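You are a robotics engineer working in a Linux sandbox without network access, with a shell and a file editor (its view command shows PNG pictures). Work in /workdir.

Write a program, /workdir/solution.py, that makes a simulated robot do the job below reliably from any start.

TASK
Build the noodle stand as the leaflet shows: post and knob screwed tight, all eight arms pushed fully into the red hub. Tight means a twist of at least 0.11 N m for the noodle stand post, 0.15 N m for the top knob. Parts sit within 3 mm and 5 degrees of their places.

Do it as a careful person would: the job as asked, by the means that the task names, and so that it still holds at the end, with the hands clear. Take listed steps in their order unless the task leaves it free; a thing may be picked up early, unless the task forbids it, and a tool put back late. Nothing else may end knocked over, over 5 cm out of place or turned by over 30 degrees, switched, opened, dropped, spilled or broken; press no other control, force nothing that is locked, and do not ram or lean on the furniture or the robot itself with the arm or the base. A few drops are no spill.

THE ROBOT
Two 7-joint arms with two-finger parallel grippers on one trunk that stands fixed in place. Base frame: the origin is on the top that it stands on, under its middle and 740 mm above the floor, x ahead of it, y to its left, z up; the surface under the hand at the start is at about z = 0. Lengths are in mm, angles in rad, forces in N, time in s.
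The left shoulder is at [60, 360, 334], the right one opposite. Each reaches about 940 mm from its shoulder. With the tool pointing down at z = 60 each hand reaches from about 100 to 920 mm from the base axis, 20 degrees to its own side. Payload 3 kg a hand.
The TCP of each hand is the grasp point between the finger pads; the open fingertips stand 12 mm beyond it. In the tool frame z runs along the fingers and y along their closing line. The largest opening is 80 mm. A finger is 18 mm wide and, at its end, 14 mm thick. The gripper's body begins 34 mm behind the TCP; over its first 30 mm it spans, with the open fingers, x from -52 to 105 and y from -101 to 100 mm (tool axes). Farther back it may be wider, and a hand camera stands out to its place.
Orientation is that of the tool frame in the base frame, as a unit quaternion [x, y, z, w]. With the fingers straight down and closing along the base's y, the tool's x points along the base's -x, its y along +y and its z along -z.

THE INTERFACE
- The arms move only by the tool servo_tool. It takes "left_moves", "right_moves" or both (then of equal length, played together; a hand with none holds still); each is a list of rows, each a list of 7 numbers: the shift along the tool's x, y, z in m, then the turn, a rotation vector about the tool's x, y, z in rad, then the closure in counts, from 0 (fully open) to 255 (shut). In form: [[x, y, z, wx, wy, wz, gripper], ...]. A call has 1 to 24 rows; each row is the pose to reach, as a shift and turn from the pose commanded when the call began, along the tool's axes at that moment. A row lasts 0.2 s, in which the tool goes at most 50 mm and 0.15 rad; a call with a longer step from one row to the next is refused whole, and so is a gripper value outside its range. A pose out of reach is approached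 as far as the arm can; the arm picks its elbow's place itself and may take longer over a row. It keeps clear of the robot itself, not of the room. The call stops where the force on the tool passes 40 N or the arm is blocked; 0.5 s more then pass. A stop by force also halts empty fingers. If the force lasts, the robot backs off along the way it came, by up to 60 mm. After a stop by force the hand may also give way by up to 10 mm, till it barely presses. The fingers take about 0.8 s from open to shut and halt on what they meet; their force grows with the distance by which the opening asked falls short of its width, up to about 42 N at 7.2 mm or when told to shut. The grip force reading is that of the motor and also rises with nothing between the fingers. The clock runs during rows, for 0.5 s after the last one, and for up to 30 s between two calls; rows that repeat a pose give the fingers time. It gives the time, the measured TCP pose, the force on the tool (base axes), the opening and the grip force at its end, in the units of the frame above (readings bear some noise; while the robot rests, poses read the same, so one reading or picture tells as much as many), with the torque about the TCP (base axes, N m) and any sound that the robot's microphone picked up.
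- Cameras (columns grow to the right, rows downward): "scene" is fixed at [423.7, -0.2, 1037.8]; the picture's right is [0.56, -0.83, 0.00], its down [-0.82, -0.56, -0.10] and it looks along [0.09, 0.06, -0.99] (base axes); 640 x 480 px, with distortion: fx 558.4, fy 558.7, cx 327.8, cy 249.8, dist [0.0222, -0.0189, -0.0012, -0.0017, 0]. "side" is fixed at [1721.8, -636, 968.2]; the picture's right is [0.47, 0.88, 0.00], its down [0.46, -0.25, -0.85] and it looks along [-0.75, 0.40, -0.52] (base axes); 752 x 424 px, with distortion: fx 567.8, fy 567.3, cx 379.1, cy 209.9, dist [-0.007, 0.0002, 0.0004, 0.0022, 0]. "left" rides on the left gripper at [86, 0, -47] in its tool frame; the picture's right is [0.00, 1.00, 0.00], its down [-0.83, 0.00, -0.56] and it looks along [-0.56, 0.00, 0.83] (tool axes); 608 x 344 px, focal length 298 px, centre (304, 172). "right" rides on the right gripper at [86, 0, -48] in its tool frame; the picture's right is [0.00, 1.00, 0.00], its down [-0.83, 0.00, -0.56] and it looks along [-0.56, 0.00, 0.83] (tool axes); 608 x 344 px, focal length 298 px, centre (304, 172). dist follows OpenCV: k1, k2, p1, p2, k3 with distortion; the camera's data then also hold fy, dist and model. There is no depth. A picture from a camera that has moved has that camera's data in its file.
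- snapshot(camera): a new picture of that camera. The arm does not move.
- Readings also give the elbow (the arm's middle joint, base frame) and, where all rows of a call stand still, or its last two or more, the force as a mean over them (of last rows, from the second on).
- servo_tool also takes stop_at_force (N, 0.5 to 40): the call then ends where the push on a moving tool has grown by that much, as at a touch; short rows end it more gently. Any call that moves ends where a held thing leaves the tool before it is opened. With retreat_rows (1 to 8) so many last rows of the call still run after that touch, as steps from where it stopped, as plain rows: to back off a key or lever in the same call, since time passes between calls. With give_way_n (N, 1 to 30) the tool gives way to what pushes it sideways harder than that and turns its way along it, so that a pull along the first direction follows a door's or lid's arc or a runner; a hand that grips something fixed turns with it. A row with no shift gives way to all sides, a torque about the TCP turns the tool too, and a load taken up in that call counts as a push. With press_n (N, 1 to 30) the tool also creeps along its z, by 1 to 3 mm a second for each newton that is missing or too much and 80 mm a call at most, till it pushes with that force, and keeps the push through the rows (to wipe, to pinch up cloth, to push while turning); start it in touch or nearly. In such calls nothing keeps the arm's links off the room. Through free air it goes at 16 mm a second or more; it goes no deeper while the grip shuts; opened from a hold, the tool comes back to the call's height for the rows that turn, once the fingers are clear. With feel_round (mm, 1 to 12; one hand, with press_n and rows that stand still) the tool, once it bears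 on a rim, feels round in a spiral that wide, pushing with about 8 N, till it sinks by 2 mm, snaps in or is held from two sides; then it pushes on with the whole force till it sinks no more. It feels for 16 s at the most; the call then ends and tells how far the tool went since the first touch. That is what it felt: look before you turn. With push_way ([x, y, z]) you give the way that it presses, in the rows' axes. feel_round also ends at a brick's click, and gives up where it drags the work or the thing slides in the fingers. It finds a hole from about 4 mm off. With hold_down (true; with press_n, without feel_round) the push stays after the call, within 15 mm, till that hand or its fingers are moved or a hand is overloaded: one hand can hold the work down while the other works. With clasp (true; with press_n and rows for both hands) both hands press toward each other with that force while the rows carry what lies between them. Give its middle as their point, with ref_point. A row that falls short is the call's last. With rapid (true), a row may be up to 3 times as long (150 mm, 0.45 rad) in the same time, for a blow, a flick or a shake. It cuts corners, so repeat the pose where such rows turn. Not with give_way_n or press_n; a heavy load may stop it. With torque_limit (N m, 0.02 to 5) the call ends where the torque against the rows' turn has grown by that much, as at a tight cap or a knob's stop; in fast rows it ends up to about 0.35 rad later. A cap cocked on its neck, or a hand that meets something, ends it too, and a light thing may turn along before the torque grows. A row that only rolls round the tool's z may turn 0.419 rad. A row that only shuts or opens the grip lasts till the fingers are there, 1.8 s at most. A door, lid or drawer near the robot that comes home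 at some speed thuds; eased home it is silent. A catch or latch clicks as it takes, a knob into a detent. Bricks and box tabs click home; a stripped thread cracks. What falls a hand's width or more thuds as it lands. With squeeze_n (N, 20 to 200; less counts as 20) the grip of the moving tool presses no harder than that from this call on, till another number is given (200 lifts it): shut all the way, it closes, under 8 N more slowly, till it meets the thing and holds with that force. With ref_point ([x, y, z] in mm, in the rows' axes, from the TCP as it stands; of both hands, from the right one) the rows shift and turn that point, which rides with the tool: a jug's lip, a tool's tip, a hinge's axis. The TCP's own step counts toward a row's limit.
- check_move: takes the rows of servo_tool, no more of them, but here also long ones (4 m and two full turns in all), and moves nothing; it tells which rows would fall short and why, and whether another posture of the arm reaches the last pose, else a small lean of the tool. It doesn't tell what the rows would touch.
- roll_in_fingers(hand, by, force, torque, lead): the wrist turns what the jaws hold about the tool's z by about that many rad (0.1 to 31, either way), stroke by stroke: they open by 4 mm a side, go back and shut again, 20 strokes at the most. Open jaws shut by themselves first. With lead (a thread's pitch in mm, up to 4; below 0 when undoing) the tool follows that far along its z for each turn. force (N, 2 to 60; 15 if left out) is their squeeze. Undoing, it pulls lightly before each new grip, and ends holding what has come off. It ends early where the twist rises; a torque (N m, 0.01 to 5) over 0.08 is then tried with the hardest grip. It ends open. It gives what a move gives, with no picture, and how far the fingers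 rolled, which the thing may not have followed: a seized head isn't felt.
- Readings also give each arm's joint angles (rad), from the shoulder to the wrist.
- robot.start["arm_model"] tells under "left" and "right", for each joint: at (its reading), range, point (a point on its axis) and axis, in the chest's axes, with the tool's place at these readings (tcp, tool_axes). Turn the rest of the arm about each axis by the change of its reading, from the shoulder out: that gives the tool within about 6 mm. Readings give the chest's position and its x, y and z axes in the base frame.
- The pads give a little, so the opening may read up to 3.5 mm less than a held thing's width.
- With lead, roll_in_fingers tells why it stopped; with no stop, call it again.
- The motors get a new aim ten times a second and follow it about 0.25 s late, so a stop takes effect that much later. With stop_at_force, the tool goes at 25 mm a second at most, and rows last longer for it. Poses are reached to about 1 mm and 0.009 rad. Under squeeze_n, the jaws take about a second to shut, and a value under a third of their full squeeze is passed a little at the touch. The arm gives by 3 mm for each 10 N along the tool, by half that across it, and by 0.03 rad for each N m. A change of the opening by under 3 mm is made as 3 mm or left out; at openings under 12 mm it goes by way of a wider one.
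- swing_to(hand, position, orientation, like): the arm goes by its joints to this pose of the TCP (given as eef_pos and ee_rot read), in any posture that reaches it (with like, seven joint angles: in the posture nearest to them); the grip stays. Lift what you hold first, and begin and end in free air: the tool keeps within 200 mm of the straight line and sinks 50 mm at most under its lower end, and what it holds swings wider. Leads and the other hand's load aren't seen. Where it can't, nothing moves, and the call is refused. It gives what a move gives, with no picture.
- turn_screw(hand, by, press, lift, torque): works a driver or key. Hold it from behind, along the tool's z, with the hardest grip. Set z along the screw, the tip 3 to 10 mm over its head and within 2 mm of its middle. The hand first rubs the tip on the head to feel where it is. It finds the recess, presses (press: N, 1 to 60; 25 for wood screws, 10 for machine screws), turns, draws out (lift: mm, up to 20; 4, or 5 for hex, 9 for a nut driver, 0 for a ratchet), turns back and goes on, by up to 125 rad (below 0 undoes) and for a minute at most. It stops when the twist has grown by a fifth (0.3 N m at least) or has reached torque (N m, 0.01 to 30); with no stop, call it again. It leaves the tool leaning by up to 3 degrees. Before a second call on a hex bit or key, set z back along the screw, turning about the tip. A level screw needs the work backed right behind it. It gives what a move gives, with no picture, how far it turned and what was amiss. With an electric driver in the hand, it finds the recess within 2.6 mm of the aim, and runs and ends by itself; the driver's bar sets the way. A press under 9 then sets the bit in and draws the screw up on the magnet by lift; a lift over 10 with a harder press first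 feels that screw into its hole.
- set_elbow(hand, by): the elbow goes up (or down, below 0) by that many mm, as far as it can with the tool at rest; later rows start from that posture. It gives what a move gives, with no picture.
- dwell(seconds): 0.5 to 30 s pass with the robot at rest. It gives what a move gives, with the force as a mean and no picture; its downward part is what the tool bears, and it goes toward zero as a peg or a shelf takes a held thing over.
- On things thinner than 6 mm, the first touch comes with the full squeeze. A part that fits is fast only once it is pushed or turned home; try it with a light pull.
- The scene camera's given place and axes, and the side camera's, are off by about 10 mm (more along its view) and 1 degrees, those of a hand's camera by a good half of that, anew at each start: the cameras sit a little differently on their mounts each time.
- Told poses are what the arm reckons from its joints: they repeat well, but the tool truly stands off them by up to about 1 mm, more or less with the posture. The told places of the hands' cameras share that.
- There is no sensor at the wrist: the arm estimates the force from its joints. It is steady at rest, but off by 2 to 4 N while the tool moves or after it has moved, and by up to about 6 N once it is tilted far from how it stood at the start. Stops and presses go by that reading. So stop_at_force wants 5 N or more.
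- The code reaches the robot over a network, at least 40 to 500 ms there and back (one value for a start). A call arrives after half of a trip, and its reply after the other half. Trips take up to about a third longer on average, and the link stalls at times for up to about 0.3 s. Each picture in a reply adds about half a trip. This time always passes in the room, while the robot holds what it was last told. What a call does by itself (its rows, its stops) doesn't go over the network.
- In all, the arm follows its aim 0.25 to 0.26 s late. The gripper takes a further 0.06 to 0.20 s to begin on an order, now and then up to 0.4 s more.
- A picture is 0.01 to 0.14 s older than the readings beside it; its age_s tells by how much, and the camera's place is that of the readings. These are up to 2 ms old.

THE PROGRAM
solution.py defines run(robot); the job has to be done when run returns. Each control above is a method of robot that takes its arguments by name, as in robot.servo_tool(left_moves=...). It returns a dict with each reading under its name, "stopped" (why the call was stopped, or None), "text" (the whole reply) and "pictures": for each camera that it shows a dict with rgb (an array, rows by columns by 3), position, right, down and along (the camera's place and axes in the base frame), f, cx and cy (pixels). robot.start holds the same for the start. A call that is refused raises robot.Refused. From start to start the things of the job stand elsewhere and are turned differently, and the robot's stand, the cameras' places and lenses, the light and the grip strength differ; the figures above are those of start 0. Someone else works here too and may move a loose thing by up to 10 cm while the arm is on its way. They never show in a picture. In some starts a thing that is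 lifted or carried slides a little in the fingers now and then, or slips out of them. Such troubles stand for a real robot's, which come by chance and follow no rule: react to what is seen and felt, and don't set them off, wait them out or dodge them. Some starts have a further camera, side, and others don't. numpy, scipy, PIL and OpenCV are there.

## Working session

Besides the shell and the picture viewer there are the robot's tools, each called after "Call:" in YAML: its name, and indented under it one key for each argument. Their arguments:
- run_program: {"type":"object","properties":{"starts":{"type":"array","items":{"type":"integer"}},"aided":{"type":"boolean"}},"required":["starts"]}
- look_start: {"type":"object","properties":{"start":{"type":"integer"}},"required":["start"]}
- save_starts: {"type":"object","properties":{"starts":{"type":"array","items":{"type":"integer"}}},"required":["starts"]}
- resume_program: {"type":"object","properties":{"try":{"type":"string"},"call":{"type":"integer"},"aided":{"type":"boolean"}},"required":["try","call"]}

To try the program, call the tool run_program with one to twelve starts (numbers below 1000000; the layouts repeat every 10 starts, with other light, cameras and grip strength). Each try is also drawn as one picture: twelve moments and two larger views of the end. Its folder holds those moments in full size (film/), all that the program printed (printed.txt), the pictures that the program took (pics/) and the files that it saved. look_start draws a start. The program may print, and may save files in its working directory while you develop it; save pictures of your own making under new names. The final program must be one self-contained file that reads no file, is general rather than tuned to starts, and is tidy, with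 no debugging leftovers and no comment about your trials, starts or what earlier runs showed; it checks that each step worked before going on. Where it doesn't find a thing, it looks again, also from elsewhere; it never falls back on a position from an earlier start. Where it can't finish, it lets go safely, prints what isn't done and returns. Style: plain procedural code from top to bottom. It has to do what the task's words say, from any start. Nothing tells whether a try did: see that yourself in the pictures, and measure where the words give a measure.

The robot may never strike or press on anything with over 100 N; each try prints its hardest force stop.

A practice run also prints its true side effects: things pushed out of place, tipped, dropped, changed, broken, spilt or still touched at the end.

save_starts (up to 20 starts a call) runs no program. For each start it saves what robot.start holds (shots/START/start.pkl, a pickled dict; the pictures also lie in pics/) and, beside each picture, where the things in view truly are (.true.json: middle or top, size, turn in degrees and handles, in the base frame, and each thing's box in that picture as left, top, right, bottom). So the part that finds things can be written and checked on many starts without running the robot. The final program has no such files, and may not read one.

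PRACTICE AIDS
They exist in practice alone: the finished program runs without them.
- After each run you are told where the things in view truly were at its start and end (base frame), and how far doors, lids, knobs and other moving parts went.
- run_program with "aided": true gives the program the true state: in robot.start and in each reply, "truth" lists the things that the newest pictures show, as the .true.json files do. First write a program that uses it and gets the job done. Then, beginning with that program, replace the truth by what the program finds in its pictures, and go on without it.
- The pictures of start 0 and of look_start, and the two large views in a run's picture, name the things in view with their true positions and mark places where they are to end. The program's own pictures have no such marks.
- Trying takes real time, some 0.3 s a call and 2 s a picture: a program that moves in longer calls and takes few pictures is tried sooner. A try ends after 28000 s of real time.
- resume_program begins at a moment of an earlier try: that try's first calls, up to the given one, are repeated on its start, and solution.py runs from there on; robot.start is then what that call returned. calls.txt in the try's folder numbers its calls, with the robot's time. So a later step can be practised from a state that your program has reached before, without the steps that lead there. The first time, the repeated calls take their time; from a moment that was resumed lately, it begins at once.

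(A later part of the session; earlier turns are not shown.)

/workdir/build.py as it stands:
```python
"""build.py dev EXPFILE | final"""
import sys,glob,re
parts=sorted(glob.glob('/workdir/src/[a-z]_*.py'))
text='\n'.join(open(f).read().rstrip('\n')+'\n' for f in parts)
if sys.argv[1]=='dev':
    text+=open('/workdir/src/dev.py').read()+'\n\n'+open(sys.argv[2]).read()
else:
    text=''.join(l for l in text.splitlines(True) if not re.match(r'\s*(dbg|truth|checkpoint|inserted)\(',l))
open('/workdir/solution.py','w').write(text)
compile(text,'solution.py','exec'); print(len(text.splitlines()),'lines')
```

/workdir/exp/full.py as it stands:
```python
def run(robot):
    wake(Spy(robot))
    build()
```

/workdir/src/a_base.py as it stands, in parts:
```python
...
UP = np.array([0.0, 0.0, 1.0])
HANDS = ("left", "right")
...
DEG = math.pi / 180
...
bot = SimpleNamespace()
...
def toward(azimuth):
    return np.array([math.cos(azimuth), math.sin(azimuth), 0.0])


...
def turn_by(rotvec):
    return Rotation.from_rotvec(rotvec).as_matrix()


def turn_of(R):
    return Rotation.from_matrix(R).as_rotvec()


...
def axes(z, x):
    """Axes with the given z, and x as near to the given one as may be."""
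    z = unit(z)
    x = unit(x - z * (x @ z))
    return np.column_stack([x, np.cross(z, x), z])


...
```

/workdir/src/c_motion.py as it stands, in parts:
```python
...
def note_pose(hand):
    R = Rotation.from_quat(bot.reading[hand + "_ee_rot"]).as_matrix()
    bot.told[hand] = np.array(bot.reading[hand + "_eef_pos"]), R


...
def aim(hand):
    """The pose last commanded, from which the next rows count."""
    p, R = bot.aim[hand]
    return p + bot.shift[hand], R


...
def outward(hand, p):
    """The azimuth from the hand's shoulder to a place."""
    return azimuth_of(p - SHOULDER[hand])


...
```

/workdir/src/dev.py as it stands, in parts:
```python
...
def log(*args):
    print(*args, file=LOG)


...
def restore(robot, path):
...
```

View /workdir/runs/034_start0/film.png

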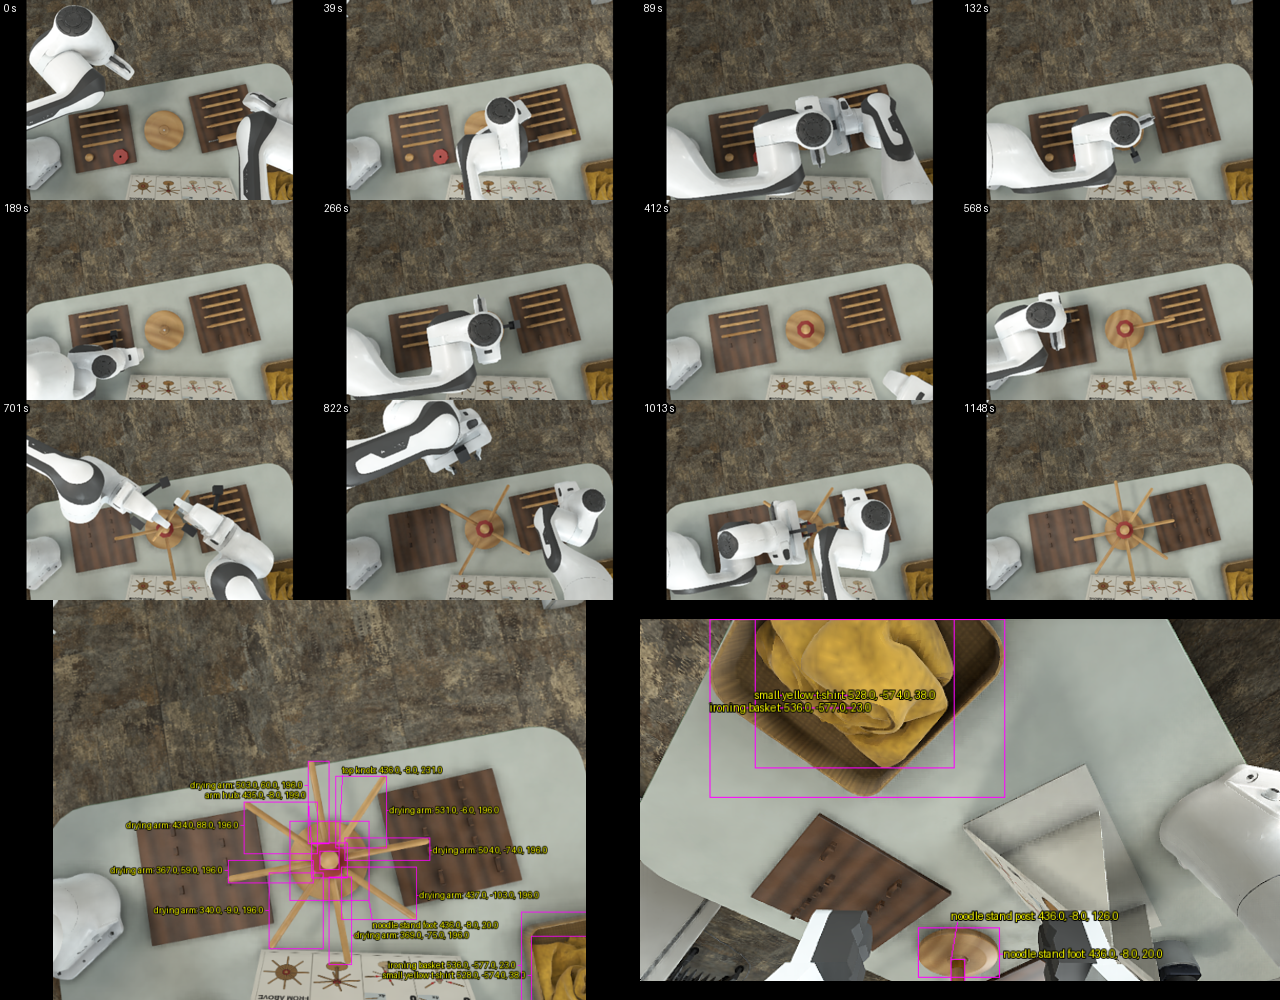

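```bash
cd /workdir && grep -E "^@.* (front|entered|pushed|mounted) " runs/034_start0/log.txt | cut -d' ' -f1- | tr '\n' ';' | cut -c1-1500; echo; grep " count " runs/034_start0/log.txt | tail -1; python3 build.py dev exp/full.py
```

```text
@271 front [ 24.76 -29.96  -0.04];@273 entered 19.041;@274 pushed 9.884;@279 mounted 7 0.708 0.000;@344 front [ 27.8  -27.52  -0.7 ];@346 entered 19.539;@347 pushed 10.263;@352 mounted 1 0.769 0.000;@417 front [ 27.51 -27.38  -0.04];@419 entered 19.031;@420 pushed 10.493;@425 mounted 3 0.786 0.000;@491 front [ 27.23 -27.7   -0.12];@493 entered 18.624;@494 pushed 9.778;@499 mounted 5 0.801 0.000;@550 front [ 28.51 -25.78  -0.33];@552 entered 19.303;@553 pushed 10.308;@558 mounted 6 0.837 0.000;@609 front [ 24.45 -30.62  -0.14];@611 entered 19.499;@612 pushed 10.306;@617 mounted 0 0.818 0.000;@680 front [ 27.65 -26.89  -0.49];@682 entered 26.109;@685 front [ 28.79 -29.44   0.65];@687 entered 18.828;@688 pushed 10.535;@693 mounted 2 0.841 0.000;@756 front [ 27.37 -28.08  -1.54];@758 entered 19.104;@759 pushed 10.327;@764 mounted 4 0.827 0.000;

@770 count [[0, 0.730, 1.400], [1, 0.730, 0.100], [2, 0.870, -0.100], [3, 0.690, -0.300], [4, 0.940, -0.500], [5, 0.700, 1.200], [6, 0.660, 2.200], [7, 0.680, 2.000]]
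1539 lines
```

Call:
run_program:
  starts: [1,2,5,6,7,9]
  aided: true

```text
start 1: the program ran to its end; ended at 1612 s after 933 calls; force stops 0; side effects: none; picture: runs/035_start1/film.png
truly, at the start (base frame, mm): noodle stand foot middle [466.0, 20.0, 20.0], turned -125.0 degrees; arm hub middle [204.0, 63.0, 22.0], turned -148.0 degrees; drying arm middle [694.0, -102.0, 23.0], turned 48.0 degrees; drying arm middle [666.0, -133.0, 23.0], turned 48.0 degrees; drying arm middle [638.0, -164.0, 23.0], turned 48.0 degrees; drying arm middle [610.0, -195.0, 23.0], turned 48.0 degrees; drying arm middle [328.0, 257.0, 23.0], turned -136.0 degrees; drying arm middle [298.0, 227.0, 23.0], turned -136.0 degrees; drying arm middle [268.0, 198.0, 23.0], turned -136.0 degrees; drying arm middle [238.0, 168.0, 23.0], turned -136.0 degrees; noodle stand post middle [576.0, -247.0, 30.0], turned 48.0 degrees; top knob middle [117.0, 148.0, 28.0], turned -59.0 degrees; noodle stand leaflet middle [344.0, -260.0, 133.0], turned 134.0 degrees; left noodle board middle [626.0, -183.0, 13.0], turned 138.0 degrees
truly, at the end (base frame, mm): noodle stand foot middle [460.0, 12.0, 20.0], turned -124.0 degrees; arm hub middle [461.0, 12.0, 199.0], turned -40.0 degrees; drying arm middle [533.0, -49.0, 196.0], turned 39.0 degrees; drying arm middle [399.0, -60.0, 196.0], turned -51.0 degrees; drying arm middle [388.0, 75.0, 196.0], turned -142.0 degrees; drying arm middle [523.0, 85.0, 196.0], turned 129.0 degrees; drying arm middle [556.0, 20.0, 196.0], turned -75.0 degrees; drying arm middle [365.0, 5.0, 196.0], turned 105.0 degrees; drying arm middle [453.0, 108.0, 196.0], turned 15.0 degrees; drying arm middle [469.0, -83.0, 196.0], turned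 -164.0 degrees; noodle stand post middle [460.0, 12.0, 126.0], turned -130.0 degrees; top knob middle [460.0, 12.0, 231.0], turned 53.0 degrees; small yellow t-shirt middle [528.0, -574.0, 38.0], its own corners (two of the hem, then the upper outer ends) [[519.0, -566.0, 27.0], [523.0, -589.0, 5.0], [585.0, -548.0, 5.0], [499.0, -661.0, 7.0]], the middle of its top edge [566.0, -622.0, 5.0], 18% lying open; ironing basket middle [536.0, -577.0, 23.0], turned -135.0 degrees; noodle stand leaflet middle [344.0, -260.0, 133.0], turned 134.0 degrees
setback: the left hand does not reach [469.  10. 237.]
setback: the left hand does not reach [453.  24. 258.]
setback: the left hand does not reach [452.  25. 258.]
setback: the left hand does not reach [453.  24. 258.]

start 2: the program ran to its end; ended at 833 s after 503 calls; force stops 0; side effects: none; picture: runs/035_start2/film.png
truly, at the start (base frame, mm): noodle stand foot middle [572.0, -129.0, 20.0], turned 12.0 degrees; arm hub middle [404.0, 126.0, 22.0], turned 178.0 degrees; drying arm middle [627.0, -393.0, 23.0], turned -1.0 degrees; drying arm middle [585.0, -392.0, 23.0], turned -1.0 degrees; drying arm middle [543.0, -391.0, 23.0], turned -1.0 degrees; drying arm middle [501.0, -390.0, 23.0], turned -1.0 degrees; drying arm middle [619.0, 148.0, 23.0], turned -180.0 degrees; drying arm middle [577.0, 148.0, 23.0], turned -180.0 degrees; drying arm middle [535.0, 148.0, 23.0], turned -180.0 degrees; drying arm middle [493.0, 148.0, 23.0], turned -180.0 degrees; noodle stand post middle [440.0, -398.0, 30.0], turned -1.0 degrees; top knob middle [418.0, 270.0, 28.0], turned -94.0 degrees; right noodle board middle [513.0, 152.0, 11.0], turned 90.0 degrees; left noodle board middle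 [521.0, -395.0, 13.0], turned 89.0 degrees; noodle stand leaflet middle [218.0, -46.0, 133.0], turned 94.0 degrees
truly, at the end (base frame, mm): noodle stand foot middle [577.0, -134.0, 20.0], turned -127.0 degrees; arm hub middle [576.0, -135.0, 199.0], turned 135.0 degrees; drying arm middle [626.0, -393.0, 23.0], turned -1.0 degrees; drying arm middle [509.0, -202.0, 196.0], turned -55.0 degrees; drying arm middle [565.0, -408.0, 15.0], turned -178.0 degrees; drying arm middle [500.0, -390.0, 23.0], turned -1.0 degrees; drying arm middle [619.0, 148.0, 23.0], turned -180.0 degrees; drying arm middle [577.0, 148.0, 23.0], turned -180.0 degrees; drying arm middle [535.0, 148.0, 23.0], turned -180.0 degrees; drying arm middle [493.0, 148.0, 23.0], turned -180.0 degrees; noodle stand post middle [577.0, -134.0, 126.0], turned 87.0 degrees; top knob middle [577.0, -134.0, 231.0], turned -24.0 degrees; left noodle board middle [520.0, -395.0, 13.0], turned 89.0 degrees; small yellow t-shirt middle [167.0, -580.0, 38.0], its own corners (two of the hem, then the upper outer ends) [[166.0, -568.0, 27.0], [153.0, -586.0, 5.0], [226.0, -602.0, 5.0], [85.0, -620.0, 7.0]], the middle of its top edge [160.0, -641.0, 5.0], 18% lying open; ironing basket middle [170.0, -587.0, 23.0], turned 180.0 degrees
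setback: the knob is no longer where it was
setback: the left hand does not reach [ 564. -119.  258.]
setback: the left hand does not reach [ 563. -119.  258.]
setback: the left hand does not reach [ 562. -119.  258.]
setback: the left hand does not reach [ 562. -119.  258.]
setback: the left hand does not reach [ 562. -119.  258.]
setback: the left hand does not reach [ 562. -119.  258.]
setback: the left hand does not reach [ 562. -119.  258.]
not done: arm 2, arm 3, arm 4, arm 5, arm 6, arm 7, arm 8, check of the arms

start 5: the program ran to its end; ended at 933 s after 538 calls; force stops 0; side effects: none; picture: runs/035_start5/film.png
truly, at the start (base frame, mm): noodle stand foot middle [508.0, -111.0, 20.0], turned 106.0 degrees; arm hub middle [346.0, 123.0, 22.0], turned 93.0 degrees; drying arm middle [571.0, -371.0, 23.0], turned 0.0 degrees; drying arm middle [529.0, -371.0, 23.0], turned 0.0 degrees; drying arm middle [487.0, -371.0, 23.0], turned 0.0 degrees; drying arm middle [445.0, -371.0, 23.0], turned 0.0 degrees; drying arm middle [571.0, 151.0, 23.0], turned -180.0 degrees; drying arm middle [529.0, 151.0, 23.0], turned -180.0 degrees; drying arm middle [487.0, 151.0, 23.0], turned -180.0 degrees; drying arm middle [445.0, 151.0, 23.0], turned -180.0 degrees; noodle stand post middle [384.0, -380.0, 30.0], turned 0.0 degrees; top knob middle [389.0, 232.0, 28.0], turned -155.0 degrees; left noodle board middle [465.0, -375.0, 13.0], turned 90.0 degrees; right noodle board middle [465.0, 155.0, 11.0], turned 90.0 degrees
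truly, at the end (base frame, mm): noodle stand foot middle [514.0, -124.0, 20.0], turned 1.0 degrees; arm hub middle [513.0, -125.0, 199.0], turned 87.0 degrees; drying arm middle [571.0, -371.0, 23.0], turned 0.0 degrees; drying arm middle [502.0, -400.0, 15.0], turned -180.0 degrees; drying arm middle [443.0, -188.0, 196.0], turned -58.0 degrees; drying arm middle [445.0, -371.0, 23.0], turned 0.0 degrees; drying arm middle [571.0, 151.0, 23.0], turned -180.0 degrees; drying arm middle [529.0, 151.0, 23.0], turned -180.0 degrees; drying arm middle [487.0, 151.0, 23.0], turned -180.0 degrees; drying arm middle [445.0, 151.0, 23.0], turned -180.0 degrees; noodle stand post middle [514.0, -124.0, 126.0], turned 117.0 degrees; top knob middle [514.0, -124.0, 231.0], turned -42.0 degrees; left noodle board middle [465.0, -375.0, 13.0], turned 90.0 degrees; small yellow t-shirt middle [117.0, -579.0, 38.0], its own corners (two of the hem, then the upper outer ends) [[117.0, -568.0, 27.0], [103.0, -586.0, 5.0], [176.0, -602.0, 5.0], [35.0, -620.0, 7.0]], the middle of its top edge [110.0, -641.0, 5.0], 18% lying open; ironing basket middle [120.0, -587.0, 23.0], turned -180.0 degrees
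setback: the left hand does not reach [ 513. -125.  237.]
setback: the left hand does not reach [ 513. -125.  237.]
setback: the left hand does not reach [ 513. -125.  237.]
setback: the left hand does not reach [ 513. -125.  237.]
setback: the left hand does not reach [ 513. -125.  237.]
not done: arm 2, arm 3, arm 4, arm 5, arm 6, arm 7, arm 8, check of the arms

start 6: the program ran to its end; ended at 1094 s after 757 calls; force stops 0; side effects: none; picture: runs/035_start6/film.png
truly, at the start (base frame, mm): noodle stand foot middle [501.0, -105.0, 20.0], turned -107.0 degrees; arm hub middle [437.0, 129.0, 22.0], turned -88.0 degrees; drying arm middle [620.0, -393.0, 23.0], turned -4.0 degrees; drying arm middle [578.0, -390.0, 23.0], turned -4.0 degrees; drying arm middle [536.0, -387.0, 23.0], turned -4.0 degrees; drying arm middle [494.0, -384.0, 23.0], turned -4.0 degrees; drying arm middle [621.0, 151.0, 23.0], turned 180.0 degrees; drying arm middle [579.0, 151.0, 23.0], turned 180.0 degrees; drying arm middle [537.0, 151.0, 23.0], turned 180.0 degrees; drying arm middle [495.0, 151.0, 23.0], turned 180.0 degrees; noodle stand post middle [433.0, -389.0, 30.0], turned -4.0 degrees; top knob middle [449.0, 223.0, 28.0], turned 4.0 degrees; right noodle board middle [515.0, 155.0, 11.0], turned 90.0 degrees; left noodle board middle [514.0, -389.0, 13.0], turned 86.0 degrees; noodle stand leaflet middle [210.0, -11.0, 133.0], turned 87.0 degrees
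truly, at the end (base frame, mm): noodle stand foot middle [505.0, -108.0, 20.0], turned -34.0 degrees; arm hub middle [506.0, -108.0, 199.0], turned 74.0 degrees; drying arm middle [598.0, -134.0, 196.0], turned 63.0 degrees; drying arm middle [480.0, -200.0, 196.0], turned -26.0 degrees; drying arm middle [414.0, -82.0, 196.0], turned -116.0 degrees; drying arm middle [532.0, -16.0, 196.0], turned 153.0 degrees; drying arm middle [589.0, -62.0, 196.0], turned 130.0 degrees; drying arm middle [552.0, -191.0, 196.0], turned 39.0 degrees; drying arm middle [422.0, -154.0, 196.0], turned -51.0 degrees; drying arm middle [459.0, -25.0, 196.0], turned -140.0 degrees; noodle stand post middle [505.0, -108.0, 126.0], turned -66.0 degrees; top knob middle [505.0, -108.0, 231.0], turned -72.0 degrees; left noodle board middle [518.0, -390.0, 13.0], turned 86.0 degrees; small yellow t-shirt middle [167.0, -580.0, 38.0], its own corners (two of the hem, then the upper outer ends) [[166.0, -568.0, 27.0], [153.0, -586.0, 5.0], [226.0, -602.0, 5.0], [85.0, -620.0, 7.0]], the middle of its top edge [160.0, -641.0, 5.0], 18% lying open; ironing basket middle [170.0, -587.0, 23.0], turned 180.0 degrees
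setback: the left hand does not reach [ 511. -112.  237.]
setback: the left hand does not reach [ 506. -113.  237.]

start 7: the program ran to its end; ended at 1429 s after 826 calls; force stops 1, the hardest at 40 N; side effects: none; picture: runs/035_start7/film.png
truly, at the start (base frame, mm): noodle stand foot middle [523.0, -104.0, 20.0], turned -173.0 degrees; arm hub middle [390.0, 76.0, 22.0], turned -111.0 degrees; drying arm middle [626.0, -380.0, 23.0], turned -3.0 degrees; drying arm middle [584.0, -378.0, 23.0], turned -3.0 degrees; drying arm middle [542.0, -376.0, 23.0], turned -3.0 degrees; drying arm middle [500.0, -375.0, 23.0], turned -3.0 degrees; drying arm middle [618.0, 152.0, 23.0], turned 179.0 degrees; drying arm middle [576.0, 153.0, 23.0], turned 179.0 degrees; drying arm middle [534.0, 154.0, 23.0], turned 179.0 degrees; drying arm middle [492.0, 155.0, 23.0], turned 179.0 degrees; noodle stand post middle [439.0, -381.0, 30.0], turned -3.0 degrees; top knob middle [430.0, 238.0, 28.0], turned 9.0 degrees; right noodle board middle [513.0, 158.0, 11.0], turned 89.0 degrees; left noodle board middle [520.0, -380.0, 13.0], turned 87.0 degrees; noodle stand leaflet middle [203.0, -37.0, 133.0], turned 91.0 degrees
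truly, at the end (base frame, mm): noodle stand foot middle [520.0, -111.0, 20.0], turned 86.0 degrees; arm hub middle [520.0, -110.0, 199.0], turned -100.0 degrees; drying arm middle [426.0, -94.0, 196.0], turned -110.0 degrees; drying arm middle [536.0, -17.0, 196.0], turned 159.0 degrees; drying arm middle [502.0, -204.0, 196.0], turned -21.0 degrees; drying arm middle [614.0, -127.0, 196.0], turned 69.0 degrees; drying arm middle [619.0, 152.0, 23.0], turned 179.0 degrees; drying arm middle [518.0, 176.0, 15.0], turned -2.0 degrees; drying arm middle [574.0, -191.0, 196.0], turned 46.0 degrees; drying arm middle [598.0, -56.0, 196.0], turned 136.0 degrees; noodle stand post middle [520.0, -111.0, 126.0], turned 123.0 degrees; top knob middle [520.0, -111.0, 231.0], turned 123.0 degrees; left noodle board middle [522.0, -380.0, 13.0], turned 88.0 degrees; small yellow t-shirt middle [167.0, -579.0, 38.0], its own corners (two of the hem, then the upper outer ends) [[167.0, -568.0, 27.0], [153.0, -586.0, 5.0], [226.0, -602.0, 5.0], [85.0, -620.0, 7.0]], the middle of its top edge [160.0, -641.0, 5.0], 18% lying open; ironing basket middle [170.0, -587.0, 23.0], turned -180.0 degrees
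setback: the left hand does not reach [ 530. -109.  237.]
setback: the left hand does not reach [ 530. -109.  237.]
setback: the left hand was stopped: stopped in row 1 (left hand): the force on the tool passed its limit at 40 N (the readings are from after the stop) (hand on the other arm); the commanded pose is now the measured one
setback: the arm is not seen in the left hand
setback: the hub is not seen from the side
setback: the hub is not seen from the side
setback: the stand is not where it was
setback: the stand is not where it was
setback: the stand is not where it was
setback: the stand is not where it was
setback: the stand is not where it was
not done: arm 7, arm 8, check of the arms

start 9: the program ran to its end; ended at 1216 s after 831 calls; force stops 0; side effects: none; picture: runs/035_start9/film.png
truly, at the start (base frame, mm): noodle stand foot middle [582.0, -100.0, 20.0], turned 108.0 degrees; arm hub middle [437.0, 113.0, 22.0], turned 75.0 degrees; drying arm middle [621.0, -371.0, 23.0], turned 0.0 degrees; drying arm middle [579.0, -371.0, 23.0], turned 0.0 degrees; drying arm middle [537.0, -371.0, 23.0], turned 0.0 degrees; drying arm middle [495.0, -371.0, 23.0], turned 0.0 degrees; drying arm middle [621.0, 151.0, 23.0], turned -180.0 degrees; drying arm middle [579.0, 151.0, 23.0], turned -180.0 degrees; drying arm middle [537.0, 151.0, 23.0], turned -180.0 degrees; drying arm middle [495.0, 151.0, 23.0], turned -180.0 degrees; noodle stand post middle [434.0, -380.0, 30.0], turned 0.0 degrees; top knob middle [455.0, 219.0, 28.0], turned 100.0 degrees; right noodle board middle [515.0, 155.0, 11.0], turned 90.0 degrees; left noodle board middle [515.0, -375.0, 13.0], turned 90.0 degrees
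truly, at the end (base frame, mm): noodle stand foot middle [512.0, -88.0, 20.0], turned 160.0 degrees; arm hub middle [513.0, -88.0, 199.0], turned -103.0 degrees; drying arm middle [605.0, -110.0, 196.0], turned 66.0 degrees; drying arm middle [490.0, -181.0, 196.0], turned 177.0 degrees; drying arm middle [535.0, 5.0, 196.0], turned 155.0 degrees; drying arm middle [420.0, -66.0, 196.0], turned -114.0 degrees; drying arm middle [594.0, -38.0, 196.0], turned 132.0 degrees; drying arm middle [562.0, -169.0, 196.0], turned 42.0 degrees; drying arm middle [462.0, -7.0, 196.0], turned -138.0 degrees; drying arm middle [432.0, -138.0, 196.0], turned -47.0 degrees; noodle stand post middle [512.0, -88.0, 126.0], turned -81.0 degrees; top knob middle [512.0, -88.0, 231.0], turned 22.0 degrees; left noodle board middle [514.0, -375.0, 13.0], turned 90.0 degrees; small yellow t-shirt middle [167.0, -579.0, 38.0], its own corners (two of the hem, then the upper outer ends) [[167.0, -568.0, 27.0], [153.0, -586.0, 5.0], [226.0, -602.0, 5.0], [85.0, -620.0, 7.0]], the middle of its top edge [160.0, -641.0, 5.0], 18% lying open; ironing basket middle [170.0, -587.0, 23.0], turned -180.0 degrees
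setback: the views of the foot do not agree
setback: the left hand does not reach [525. -90. 237.]
setback: the left hand does not reach [525. -91. 237.]
setback: the left hand does not reach [525. -91. 237.]
setback: the left hand does not reach [524. -93. 237.]
```

```bash
cd /workdir && cat > ctx.sh <<'E'
#!/bin/bash
# ctx.sh RUN K N [W]: N lines before the K-th setback
f=$(ls -d /workdir/runs/$1*)/log.txt
n=$(grep -n SETBACK $f | sed -n "$2p" | cut -d: -f1)
sed -n "$((n-$3)),$((n+${5:-0}))p" $f | grep -v ' snap ' | sed -e 's/ T\[[^]]*\]//' | cut -c1-${4:-330}
E
chmod +x ctx.sh; ./ctx.sh 035_start5 1 14; echo; ./ctx.sh 035_start2 2 4;  echo; ./ctx.sh 035_start1 1 3; ./ctx.sh 035_start1 2 3; echo; ./ctx.sh 035_start7 3 16
```

```text
   412 705.1 r5 [529.9, -448.1, 254.6] F[2.2, 0.9, 0.3] w10.8 q-0.052,-1.744  | 
   413 707.4 r7 [642.7, -261.9, 255.3] F[-0.6, 0.4, -0.4] w10.8 q0.127,-2.124  | 
   414 708.7 r2 [635.8, -255.1, 200.6] F[0.0, -0.1, 0.5] w10.8 q0.131,-2.094  | 
@415 side <hub [512.3, -125.6, 199.4] yaw-92.3 s0.92> [-0.56 -0.53  0.43]
@415 held <arm [-35.3, 0.6, 0.4] z[-1.0, -0.007, -0.013] s0.81> -> <arm [-34.7, 0.5, 3.5] z[-1.0, -0.004, -0.013] s0.84> TRUE [-36.5  -1.3   1.9] t89
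   416 710.4 r1 [625.9, -243.6, 202.3] F[0.5, -1.5, -0.6] w10.8 q0.14,-2.072  | 
@417 side <hub [512.3, -125.6, 199.4] yaw-92.3 s0.91> [-0.52 -0.53  0.41]
@417 held <arm [-34.7, 0.5, 3.5] z[-1.0, -0.004, -0.013] s0.84> -> <arm [-34.1, 0.6, 3.1] z[-1.0, -0.002, -0.013] s0.82> TRUE [-35.5  -1.6   1.7] t90
   418 716.5 l22 [478.9, -88.3, 316.1] F[-0.8, 1.5, 1.8] w70.3 q0.014,-3.093  | 
   419 717.7 l2 [497.5, -108.4, 259.9] F[-2.4, -1.4, 1.0] w70.3 q-0.061,-3.056  | 
   420 718.8 l1 [497.4, -108.3, 259.9] F[-2.3, -1.4, 0.9] w70.3 q-0.063,-3.056  | left hand out of reach, approached as far as the arm can: row 1 (row 1: the arm would meet the other arm; short by 31.0 mm and 0.0 rad)
   421 719.8 l1 [497.4, -108.3, 259.9] F[-2.3, -1.5, 0.9] w70.3 q-0.063,-3.056  | left hand out of reach, approached as far as the arm can: row 1 (row 1: the arm would meet the other arm; short by 33.0 mm and 0.0 rad)
@421 SETBACK mount_arm the left hand does not reach [ 513. -125.  237.]

@278 held <arm [-34.2, 0.5, 1.2] z[-1.0, 0.001, 0.001] s0.66> -> <arm [-34.0, 0.5, 1.5] z[-1.0, 0.004, -0.001] s0.75> TRUE [-35.7   1.    0.6] t90
   279 471.4 l22 [543.6, -99.6, 316.4] F[-0.7, 1.6, -1.3] w70.1 q0.014,-3.042  | 
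   280 472.5 l2 [556.5, -112.8, 277.2] F[-1.2, 1.9, 0.5] w70.1 q0.003,-3.016  | left hand out of reach, approached as far as the arm can: row 2 (row 2: the arm would meet the other arm; short by 22.0 mm and 0.0 rad)
   281 473.4 l1 [556.6, -112.6, 277.2] F[-1.1, 2.1, 0.4] w70.1 q0.005,-3.016  | left hand out of reach, approached as far as the arm can: row 1 (row 1: the arm would meet the other arm; short by 22.0 mm and 0.0 rad)
@281 SETBACK mount_arm the left hand does not reach [ 564. -119.  258.]

   286 526.7 l2 [452.8, 24.3, 258.7] F[0.2, -0.6, 0.0] w70.4 q0.194,-3.084  | 
   287 527.7 l1 [452.6, 24.3, 258.3] F[0.1, -0.8, -0.2] w70.4 q0.195,-3.084  | left hand out of reach, approached as far as the arm can: row 1 (row 1: the arm would meet the other arm; short by 30.0 mm and 0.0 rad)
   288 528.7 l1 [452.6, 24.3, 258.4] F[0.2, -0.8, -0.2] w70.4 q0.195,-3.084  | left hand out of reach, approached as far as the arm can: row 1 (row 1: the arm would meet the other arm; short by 31.0 mm and 0.0 rad)
@288 SETBACK mount_arm the left hand does not reach [469.  10. 237.]
   384 693.1 l22 [431.2, 42.8, 316.0] F[1.4, -0.7, -0.9] w70.4 q0.042,-3.536  | 
   385 694.1 l2 [439.8, 35.7, 293.0] F[1.0, -1.2, -2.1] w70.4 q-0.155,-3.501  | left hand out of reach, approached as far as the arm can: row 1 (row 1: the arm would meet the other arm; short by 7.0 mm and 0.0 rad)
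   386 695.1 l1 [440.4, 34.3, 291.0] F[0.9, -0.8, -2.1] w70.4 q-0.173,-3.491  | left hand out of reach, approached as far as the arm can: row 1 (row 1: the arm would meet the other arm; short by 37.0 mm and 0.0 rad)
@386 SETBACK mount_arm the left hand does not reach [453.  24. 258.]

@315 count [[0, 0.040, 18.000], [1, 0.020, 18.000], [2, 0.000, 18.000], [3, 0.040, -2.200], [4, 0.020, 18.000], [5, 0.010, 18.000], [6, 0.170, -13.200], [7, 0.030, 3.000]]
      ARMS hub [ 531. -108.  199.] -45.0 0 | az-103.5 r427.9 z319 t90
   316 582.1 l7 [655.3, 15.2, 365.4] F[-1.3, 1.3, 1.2] w80.1 q0.058,-1.752  | 
   317 584.7 r9 [666.5, -240.7, 256.6] F[0.6, 1.3, 2.7] w10.9 q0.208,-2.128  | 
   318 586.0 r2 [659.4, -234.2, 200.3] F[1.0, 0.1, 2.5] w10.9 q0.206,-2.1  | 
@319 side <hub [529.9, -109.0, 199.1] yaw0.7 s0.96> [-0.26 -0.35  0.07]
@319 held <arm [-34.9, -0.0, 0.3] z[-1.0, -0.002, -0.005] s0.81> -> <arm [-35.1, 0.0, -0.1] z[-1.0, -0.001, -0.006] s0.77> TRUE [-35.8  -0.7   0.1] t90
   320 587.5 r1 [649.7, -224.7, 200.1] F[1.2, 0.0, 1.4] w10.9 q0.211,-2.082  | 
@321 side <hub [529.8, -109.0, 199.0] yaw0.7 s0.96> [-0.33 -0.32  0.05]
@321 held <arm [-35.1, 0.0, -0.1] z[-1.0, -0.001, -0.006] s0.77> -> <arm [-35.7, 0.1, -0.1] z[-1.0, -0.001, -0.002] s0.76> TRUE [-35.7  -0.5   0.6] t90
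   322 593.2 l22 [495.5, -73.2, 315.5] F[0.1, 1.5, 0.1] w69.9 q0.133,-3.117  | 
   323 594.5 l2 [514.8, -93.3, 257.4] F[-0.1, 1.4, 1.0] w69.9 q-0.003,-3.087  | 
   324 595.5 l1 [519.1, -97.0, 252.4] F[1.0, 0.7, -0.7] w69.9 q-0.005,-3.087  | left hand out of reach, approached as far as the arm can: row 1 (row 1: the arm would meet the other arm; short by 22.0 mm and 0.0 rad)
   325 598.4 l1 [523.7, -120.8, 245.1] F[1.1, 1.1, -0.5] w69.9 q-0.672,-2.11  | the right forearm leant on something, up to 27 N / stops so far: 1, the hardest at 40 N / stopped in row 1 (left hand): the force on the tool passed its limit at 40 N (the readings are from after the stop) (hand on the other arm); the commanded pose 
@325 SETBACK mount_arm the left hand was stopped: stopped in row 1 (left hand): the force on the tool passed its limit at 40 N (the readings are from after the stop) (hand on the other arm); the commanded pose is now the measured one
```

```bash
cd /workdir && grep -c "would meet" runs/03[1-5]*/log.txt; grep -h "would meet" runs/03[1-4]*/log.txt | sed -e 's/ T\[[^]]*\]//' | cut -c1-250 | head; grep -h "would meet" runs/035*/log.txt | awk '{print substr($3,1,1)}' | sort | uniq -c; ./ctx.sh 035_start5 1 8 100 0 | head -3; cat > exp/probe.py <<'E'
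def run(robot):
    restore(robot, "/workdir/runs/035_start5/state_5.pkl")
    for h in HANDS:
        note_pose(h); bot.aim[h]=bot.told[h]
    bot.closure['right']=255
    S=np.array([513.,-125,0])
    def check(hand,p,R):
        p0,R0=aim(hand)
        row=[*(R0.T@(p-p0)/1000),*turn_of(R0.T@R),bot.closure[hand]]
        t=bot.robot.check_move(**{hand+'_moves':[[float(v) for v in row]]})['text']
        return t
    log(check('left',S+237*UP,axes(toward(outward('left',S))-UP,UP)))
    import re
    for lean in (45,55,65):
        for daz in (-20,0,20):
            out=[]
            for roll in (-30,0,30):
                a=outward('left',S)+daz*DEG
                R=axes(toward(a)*math.sin(lean*DEG)-UP*math.cos(lean*DEG),UP)@turn_by((0,0,roll*DEG))
                t=check('left',S+237*UP,R)
                m=re.search(r'short by (\S+) mm',t)
                out.append((m.group(1)+('A' if 'other arm' in t else '')) if m else 'ok')
            log(lean,daz,out)
E
python3 build.py dev exp/probe.py
```

```text
runs/031_start3/log.txt:0
runs/032_start3/log.txt:0
runs/033_start0/log.txt:0
runs/033_start4/log.txt:0
runs/033_start8/log.txt:0
runs/034_start0/log.txt:1
runs/035_start1/log.txt:8
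runs/035_start2/log.txt:14
runs/035_start5/log.txt:10
runs/035_start6/log.txt:4
runs/035_start7/log.txt:5
runs/035_start9/log.txt:8
   487 755.6 l1 [424.0, 8.0, 256.2] F[-0.7, -1.6, -2.0] w70.1 q-0.162,-3.18  | left hand out of reach, approached as far as the arm can: row 1 (row 1: the arm would meet the other arm; short by 27.0 mm and 0.0 rad)
     49 l
   416 710.4 r1 [625.9, -243.6, 202.3] F[0.5, -1.5, -0.6] w10.8 q0.14,-2.072  | 
@417 side <hub [512.3, -125.6, 199.4] yaw-92.3 s0.91> [-0.52 -0.53  0.41]
@417 held <arm [-34.7, 0.5, 3.5] z[-1.0, -0.004, -0.013] s0.84> -> <arm [-34.1, 0.6, 3.1] z[-1.0, -0
1559 lines
```

Call:
resume_program:
  try: "035_start5"
  call: 418

```text
start 5: the program ran to its end; ended at 726 s after 28 calls; force stops 0; side effects: nt arm1 is still touched; picture: runs/036_start5/film.png
truly, at the start (base frame, mm): noodle stand foot middle [508.0, -111.0, 20.0], turned 106.0 degrees; arm hub middle [346.0, 123.0, 22.0], turned 93.0 degrees; drying arm middle [571.0, -371.0, 23.0], turned 0.0 degrees; drying arm middle [529.0, -371.0, 23.0], turned 0.0 degrees; drying arm middle [487.0, -371.0, 23.0], turned 0.0 degrees; drying arm middle [445.0, -371.0, 23.0], turned 0.0 degrees; drying arm middle [571.0, 151.0, 23.0], turned -180.0 degrees; drying arm middle [529.0, 151.0, 23.0], turned -180.0 degrees; drying arm middle [487.0, 151.0, 23.0], turned -180.0 degrees; drying arm middle [445.0, 151.0, 23.0], turned -180.0 degrees; noodle stand post middle [384.0, -380.0, 30.0], turned 0.0 degrees; top knob middle [389.0, 232.0, 28.0], turned -155.0 degrees; left noodle board middle [465.0, -375.0, 13.0], turned 90.0 degrees; right noodle board middle [465.0, 155.0, 11.0], turned 90.0 degrees
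truly, at the end (base frame, mm): noodle stand foot middle [514.0, -124.0, 20.0], turned 1.0 degrees; arm hub middle [513.0, -125.0, 199.0], turned 87.0 degrees; drying arm middle [571.0, -371.0, 23.0], turned 0.0 degrees; drying arm middle [602.0, -218.0, 200.0], turned 46.0 degrees; drying arm middle [443.0, -188.0, 196.0], turned -58.0 degrees; drying arm middle [445.0, -371.0, 23.0], turned 0.0 degrees; drying arm middle [571.0, 151.0, 23.0], turned -180.0 degrees; drying arm middle [529.0, 151.0, 23.0], turned -180.0 degrees; drying arm middle [487.0, 151.0, 23.0], turned -180.0 degrees; drying arm middle [445.0, 151.0, 23.0], turned -180.0 degrees; noodle stand post middle [514.0, -124.0, 126.0], turned 117.0 degrees; top knob middle [514.0, -124.0, 231.0], turned -42.0 degrees; left noodle board middle [465.0, -375.0, 13.0], turned 90.0 degrees; noodle stand leaflet middle [174.0, -30.0, 133.0], turned 86.0 degrees; right noodle board middle [465.0, 155.0, 11.0], turned 90.0 degrees
```

```bash
cd /workdir && cat runs/036_start5/log.txt | cut -c1-600
```

```text
left hand would fall short: row 1 (row 1: the arm would meet the other arm; short by 54.0 mm and 0.0 rad; another posture of the arm reaches the last pose)
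45 -20 ['ok', '52.0A', '46.0A']
45 0 ['ok', '54.0A', '60.0A']
45 20 ['ok', '50.0A', '68.0A']
55 -20 ['ok', 'ok', 'ok']
55 0 ['ok', 'ok', 'ok']
55 20 ['ok', 'ok', '57.0A']
65 -20 ['ok', 'ok', 'ok']
65 0 ['ok', 'ok', 'ok']
65 20 ['ok', 'ok', 'ok']
```

```bash
cd /workdir && ./ctx.sh 035_start7 4 9 200; echo; ./ctx.sh 035_start7 5 5 200; echo; ./ctx.sh 035_start7 6 3 200; echo; ./ctx.sh 035_start7 7 5 200 8; grep -n "snap" runs/035_start7/log.txt | tail -22 | awk '{print $2,$4}' | tr '\n' ' '
```

```text
@642 held <arm [-37.0, -0.1, -4.9] z[-1.0, 0.004, -0.0] s0.66> -> <arm [-36.8, -0.4, -5.6] z[-1.0, 0.011, -0.001] s0.66> TRUE [-35.7   0.1  -1.1] t90
   643 1105.6 r22 [473.7, -124.9, 316.5] F[1.6, -0.9, 1.0] w70.2 q-0.056,-3.662  | stops so far: 1, the hardest at 40 N
   644 1107.0 r2 [498.1, -109.9, 258.6] F[-0.4, 1.6, 0.4] w70.2 q-0.555,-3.215  | stops so far: 1, the hardest at 40 N
   645 1108.1 r1 [516.0, -98.5, 237.3] F[-1.1, 1.7, 0.7] w70.2 q-0.642,-2.957  | stops so far: 1, the hardest at 40 N
   646 1109.8 r1 [516.8, -99.2, 238.1] F[0.7, -1.4, 3.4] w30.7 q-0.642,-2.96  | stops so far: 1, the hardest at 40 N
   647 1110.8 l1 [645.2, -4.3, 193.4] F[-0.4, 2.2, -0.5] w10.9 q0.106,-1.923  | stops so far: 1, the hardest at 40 N
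@648 stand <hub [516.3, -100.0, 199.0] yaw-54.2 s0.66>
@648 held <arm [-36.8, -0.4, -5.6] z[-1.0, 0.011, -0.001] s0.66> -> <arm [-36.6, -0.6, -4.9] z[-1.0, 0.003, 0.0] s0.36> TRUE [-35.8  -0.1  -0. ] t90
@648 SETBACK mount_arm the arm is not seen in the left hand

   665 1145.2 r7 [621.0, -257.3, 345.9] F[-1.0, 0.5, 0.2] w58.5 q-0.183,-2.077  | stops so far: 1, the hardest at 40 N
   666 1149.5 l14 [670.6, 10.7, 247.7] F[-0.6, 1.3, 0.0] w10.9 q0.339,-1.911  | stops so far: 1, the hardest at 40 N
   667 1151.6 l2 [662.5, 3.9, 193.0] F[-0.1, 1.4, -0.1] w10.9 q0.333,-1.888  | stops so far: 1, the hardest at 40 N
@668 side <hub [513.5, -100.0, 195.9] yaw-55.4 s0.25> [ 1.22 -1.44 -3.08]
@668 SETBACK mount_arm the hub is not seen from the side

   685 1185.9 l2 [661.3, 3.7, 192.7] F[0.0, 1.9, 1.0] w10.9 q0.302,-1.892  | stops so far: 1, the hardest at 40 N
@686 side <hub [511.6, -97.9, 200.0] yaw-55.2 s0.30> [-0.47  0.59  1.05]
@686 SETBACK mount_arm the hub is not seen from the side

      ARMS hub [ 520. -110.  199.] -100.0 0 | az170.3 r95.4 z196 t92; az80.2 r94.4 z196 t92; az-100.8 r95.7 z196 t92; az-10.3 r95.5 z196 t92; az-56.3 r97.3 z196 t92; az34.7 r94.9 z196 t92
   747 1290.2 r0 [511.7, -98.9, 320.2] F[1.0, -0.9, 0.4] w70.5 q0.026,-3.098 swing_to | stops so far: 1, the hardest at 40 N
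   748 1291.4 r2 [511.5, -99.2, 266.6] F[-0.2, 1.0, 0.9] w70.5 q0.028,-3.103  | stops so far: 1, the hardest at 40 N
@749 stand <hub [509.4, -112.7, 199.0] yaw-56.8 s0.20>
@749 SETBACK mount_arm the stand is not where it was
   750 1293.1 l1 [580.0, 209.4, 109.7] F[0.0, 2.2, -0.6] w10.9 q0.038,-1.306  | stops so far: 1, the hardest at 40 N
   751 1294.3 r1 [511.4, -99.2, 266.9] F[-0.2, 0.7, 0.7] w80.1 q0.028,-3.103  | stops so far: 1, the hardest at 40 N
   752 1295.3 r1 [511.6, -99.2, 307.5] F[0.9, 0.7, 0.6] w80.1 q0.03,-3.103  | stops so far: 1, the hardest at 40 N
   753 1297.2 l5 [579.4, 209.1, 320.3] F[-0.6, 0.8, -0.9] w10.9 q0.058,-1.318  | stops so far: 1, the hardest at 40 N
   754 1300.0 l0 [430.7, 559.2, 319.4] F[-0.6, 2.1, -0.1] w10.9 q-0.094,-2.032 swing_to | stops so far: 1, the hardest at 40 N
   755 1301.0 r1 [511.4, -99.3, 320.6] F[-1.3, 0.9, 0.4] w80.1 q0.03,-3.103  | stops so far: 1, the hardest at 40 N
   756 1303.5 r0 [431.0, -561.0, 320.5] F[1.2, 2.0, -1.0] w80.1 q-0.099,-2.026 swing_to | stops so far: 1, the hardest at 40 N
   757 1306.0 r0 [486.3, -193.7, 425.2] F[0.8, -0.4, -1.5] w80.1 q0.009,-0.939 swing_to | stops so far: 1, the hardest at 40 N
733 left 735 left 741 left 744 right 746 right 749 right 758 right 763 right 765 right 768 right 774 right 779 right 781 right 784 right 790 right 795 right 797 right 800 right 806 right 811 right 813 right 816 right 
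```

```bash
cd /workdir && grep -E "calibrate|survey" runs/035_start7/log.txt | cut -c1-220; grep -E " stand <| ARMS | side <|SETBACK" runs/035_start7/log.txt | sed -e 's/|.*//' -e 's/ *ARMS hub/T/' -e 's/stand <hub//' -e 's/side <hub/S/' -e 's/, 199.[0-9]//' -e 's/SETBACK.*/XX/' | awk 'NR>22' | tr '\n' ';' | cut -c1-6000
```

```text
@18 calibrate left [ 2.31 -1.71  0.51] [-0.01  0.55 -0.61] <foot [522.8, -104.1, -0.5] z[0.0, 0.0, 1.0] s0.86>
@33 calibrate right [ 1.54 -8.51  1.87] [-0.07 -0.19 -0.31] <foot [524.1, -104.8, 0.2] z[0.0, -0.0, 1.0] s0.88>
@35 survey -2.810 <foot [522.8, -104.1, 0.0] z[0.0, 0.0, 1.0] s0.00> {'left': array([0.  , 0.  , 0.54]), 'right': array([-1.27,  0.68, -0.18])} [-14.11  23.06   0.  ]
@282  [530.3, -108.7] yaw0.3 s0.98>;@287  [530.2, -109.0] yaw0.8 s0.95>;@289  [530.1, -108.8] yaw0.4 s0.97>;T [ 531. -108.  199.] -45.0 0 ;@293 S [529.9, -109.1] yaw0.4 s0.95> [-0.29 -0.25  0.1 ];@295 S [529.9, -109.1] yaw0.4 s0.95> [-0.21 -0.24  0.14];@299 XX;@308  [530.2, -108.7] yaw0.0 s0.98>;@313  [530.3, -108.7] yaw0.9 s0.96>;@315  [530.2, -108.7] yaw0.7 s0.97>;T [ 531. -108.  199.] -45.0 0 ;@319 S [529.9, -109.0] yaw0.7 s0.96> [-0.26 -0.35  0.07];@321 S [529.8, -109.0] yaw0.7 s0.96> [-0.33 -0.32  0.05];@325 XX;@334  [530.2, -108.8] yaw0.3 s0.99>;@339  [530.3, -108.6] yaw1.5 s0.92>;@341  [530.2, -108.8] yaw0.0 s0.97>;T [ 531. -108.  199.] -45.0 0 ;@345 S [529.9, -108.9] yaw0.0 s0.97> [-0.27 -0.1   0.62];@347 S [529.9, -108.9] yaw0.0 s0.97> [-0.3  -0.05  0.72];@353  [530.5, -109.0] yaw0.2 s0.98>;@362  [529.6, -108.8] yaw-0.0 s0.96>;T [ 530. -109.  200.] -45.0 0 ;@386  [528.1, -107.7] yaw1.2 s0.96>;@388  [528.0, -108.0] yaw0.2 s0.97>;T [ 529. -108.  199.] -45.0 0 ;@391  [527.8, -107.3] yaw0.0 s0.96>;@398  [526.4, -107.5] yaw-89.4 s0.93>;@400  [526.2, -107.6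] yaw-89.6 s0.97>;T [ 527. -107.  199.] -135.0 0 ;@405 S [525.8, -107.5] yaw-89.6 s0.97> [-0.42  0.09  0.4 ];@407 S [525.9, -107.6] yaw-89.6 s0.97> [-0.31  0.02  0.43];@413  [526.7, -107.9] yaw-89.9 s0.98>;@421  [526.2, -108.0] yaw-90.1 s0.97>;T [ 526. -108.  199.] -135.0 0 ;@445  [525.1, -107.9] yaw-89.6 s0.96>;@447  [524.6, -108.0] yaw-89.3 s0.97>;T [ 526. -107.  199.] -135.0 0 ;@450  [524.8, -107.5] yaw-90.1 s0.97>;@457  [524.6, -108.2] yaw179.8 s0.90>;@459  [524.4, -108.0] yaw179.0 s0.96>;T [ 525. -108.  199.] 134.0 0 ;@464 S [524.4, -108.0] yaw179.0 s0.97> [-0.03 -0.02  0.32];@466 S [524.4, -108.0] yaw179.0 s0.97> [-0.06 -0.02  0.28];@472  [525.1, -107.9] yaw178.8 s0.97>;@480  [524.8, -107.6] yaw178.6 s0.97>;T [ 525. -107.  199.] 134.0 0 ;@504  [523.8, -107.2] yaw180.0 s0.90>;@506  [524.1, -107.5] yaw179.7 s0.97>;T [ 525. -107.  199.] 134.0 0 ;@509  [523.8, -106.9] yaw178.8 s0.89>;@516  [524.3, -107.8] yaw89.7 s0.80>;@518  [523.9, -108.0] yaw89.3 s0.90>;T [ 525. -108.  199.] 44.0 0 ;@523 S [523.8, -108.1] yaw89.3 s0.97> [-0.1  -0.07  0.34];@525 S [523.9, -108.0] yaw89.3 s0.97> [-0.    0.03  0.28];@531  [524.6, -108.3] yaw89.1 s0.98>;@539  [524.2, -108.3] yaw88.8 s0.98>;T [ 524. -108.  199.] 44.0 0 ;@562  [523.6, -106.6] yaw88.0 s0.86>;@564  [523.0, -106.4] yaw89.5 s0.81>;T [ 524. -107.  199.] 44.0 0 ;@567  [522.9, -107.1, 198.9] yaw89.1 s0.74>;@574  [524.0, -107.1] yaw37.9 s0.71>;@576  [523.5, -106.7] yaw36.9 s0.65>;T [ 524. -108.  199.] -8.0 0 ;@581 S [523.4, -106.5, 198.9] yaw36.9 s0.78> [-0.12  0.24 -0.11];@583 S [523.5, -106.4, 198.8] yaw36.9 s0.77> [ 0.01  0.3  -0.19];@589  [523.8, -107.7] yaw35.8 s0.62>;@597  [523.8, -108.2] yaw36.5 s0.68>;T [ 525. -108.  199.] -9.0 0 ;@621  [523.7, -107.9] yaw37.7 s0.71>;@623  [523.6, -107.7] yaw37.0 s0.66>;T [ 524. -108.  199.]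 -9.0 0 ;@626  [523.6, -108.5, 198.9] yaw36.7 s0.70>;@633  [523.2, -109.9] yaw-52.3 s0.71>;@635  [514.5, -98.1] yaw-54.2 s0.56>;T [ 524. -110.  199.] -99.0 0 ;@640 S [516.1, -99.4, 195.1] yaw-54.2 s0.58> [ 1.53 -1.34 -3.93];@642 S [516.0, -99.5, 195.0] yaw-54.2 s0.55> [ 1.42 -1.44 -3.98];@648  [516.3, -100.0] yaw-54.2 s0.66>;@648 XX;@657  [520.3, -109.9] yaw-52.6 s0.73>;@662  [520.6, -110.2] yaw-54.8 s0.69>;@664  [512.3, -98.6] yaw-55.4 s0.54>;T [ 521. -111.  199.] -100.0 0 ;@668 S [513.5, -100.0, 195.9] yaw-55.4 s0.25> [ 1.22 -1.44 -3.08];@668 XX;@675  [520.6, -109.4] yaw-54.0 s0.73>;@680  [520.6, -110.3] yaw-53.5 s0.70>;@682  [512.1, -98.5] yaw-55.2 s0.54>;T [ 521. -111.  199.] -100.0 0 ;@686 S [511.6, -97.9, 200.0] yaw-55.2 s0.30> [-0.47  0.59  1.05];@686 XX;@693  [520.8, -109.8] yaw-54.2 s0.72>;@698  [520.4, -110.6] yaw-53.8 s0.71>;@700  [519.7, -109.3] yaw-52.3 s0.54>;T [ 521. -111.  199.] -100.0 0 ;@704 S [519.4, -109.2, 198.8] yaw-52.3 s0.78> [-0.24  0.15 -0.2 ];@706 S [519.5, -109.2, 198.7] yaw-52.3 s0.76> [-0.13  0.17 -0.3 ];@712  [519.7, -109.3] yaw-55.4 s0.71>;@720  [518.8, -110.0] yaw-54.6 s0.67>;T [ 520. -110.  199.] -100.0 0 ;@744  [519.0, -110.2] yaw-54.0 s0.69>;@746  [510.4, -98.3] yaw-52.4 s0.56>;T [ 520. -110.  199.] -100.0 0 ;@749  [509.4, -112.7] yaw-56.8 s0.20>;@749 XX;@758  [519.1, -109.4] yaw-54.2 s0.71>;@763  [519.2, -109.9] yaw-54.6 s0.69>;@765  [510.6, -98.1] yaw-53.7 s0.58>;T [ 520. -110.  199.] -100.0 0 ;@768  [506.3, -103.3] yaw-55.4 s0.28>;@768 XX;@774  [519.0, -109.3] yaw-53.4 s0.71>;@779  [518.8, -109.8] yaw-54.2 s0.69>;@781  [510.3, -98.2] yaw-53.8 s0.57>;T [ 520. -110.  199.] -100.0 0 ;@784  [505.8, -103.2] yaw-55.1 s0.30>;@784 XX;@790  [519.1, -109.5] yaw-53.7 s0.72>;@795  [519.0, -109.6] yaw-53.8 s0.69>;@797  [510.7, -97.9] yaw-55.3 s0.59>;T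 [ 520. -110.  199.] -100.0 0 ;@800  [506.0, -102.8] yaw-55.2 s0.28>;@800 XX;@806  [519.0, -109.3] yaw-54.9 s0.72>;@811  [519.0, -109.8] yaw-54.6 s0.71>;@813  [510.4, -98.1] yaw-53.8 s0.57>;T [ 520. -110.  199.] -100.0 0 ;@816  [506.0, -102.9] yaw-55.2 s0.27>;@816 XX;
```

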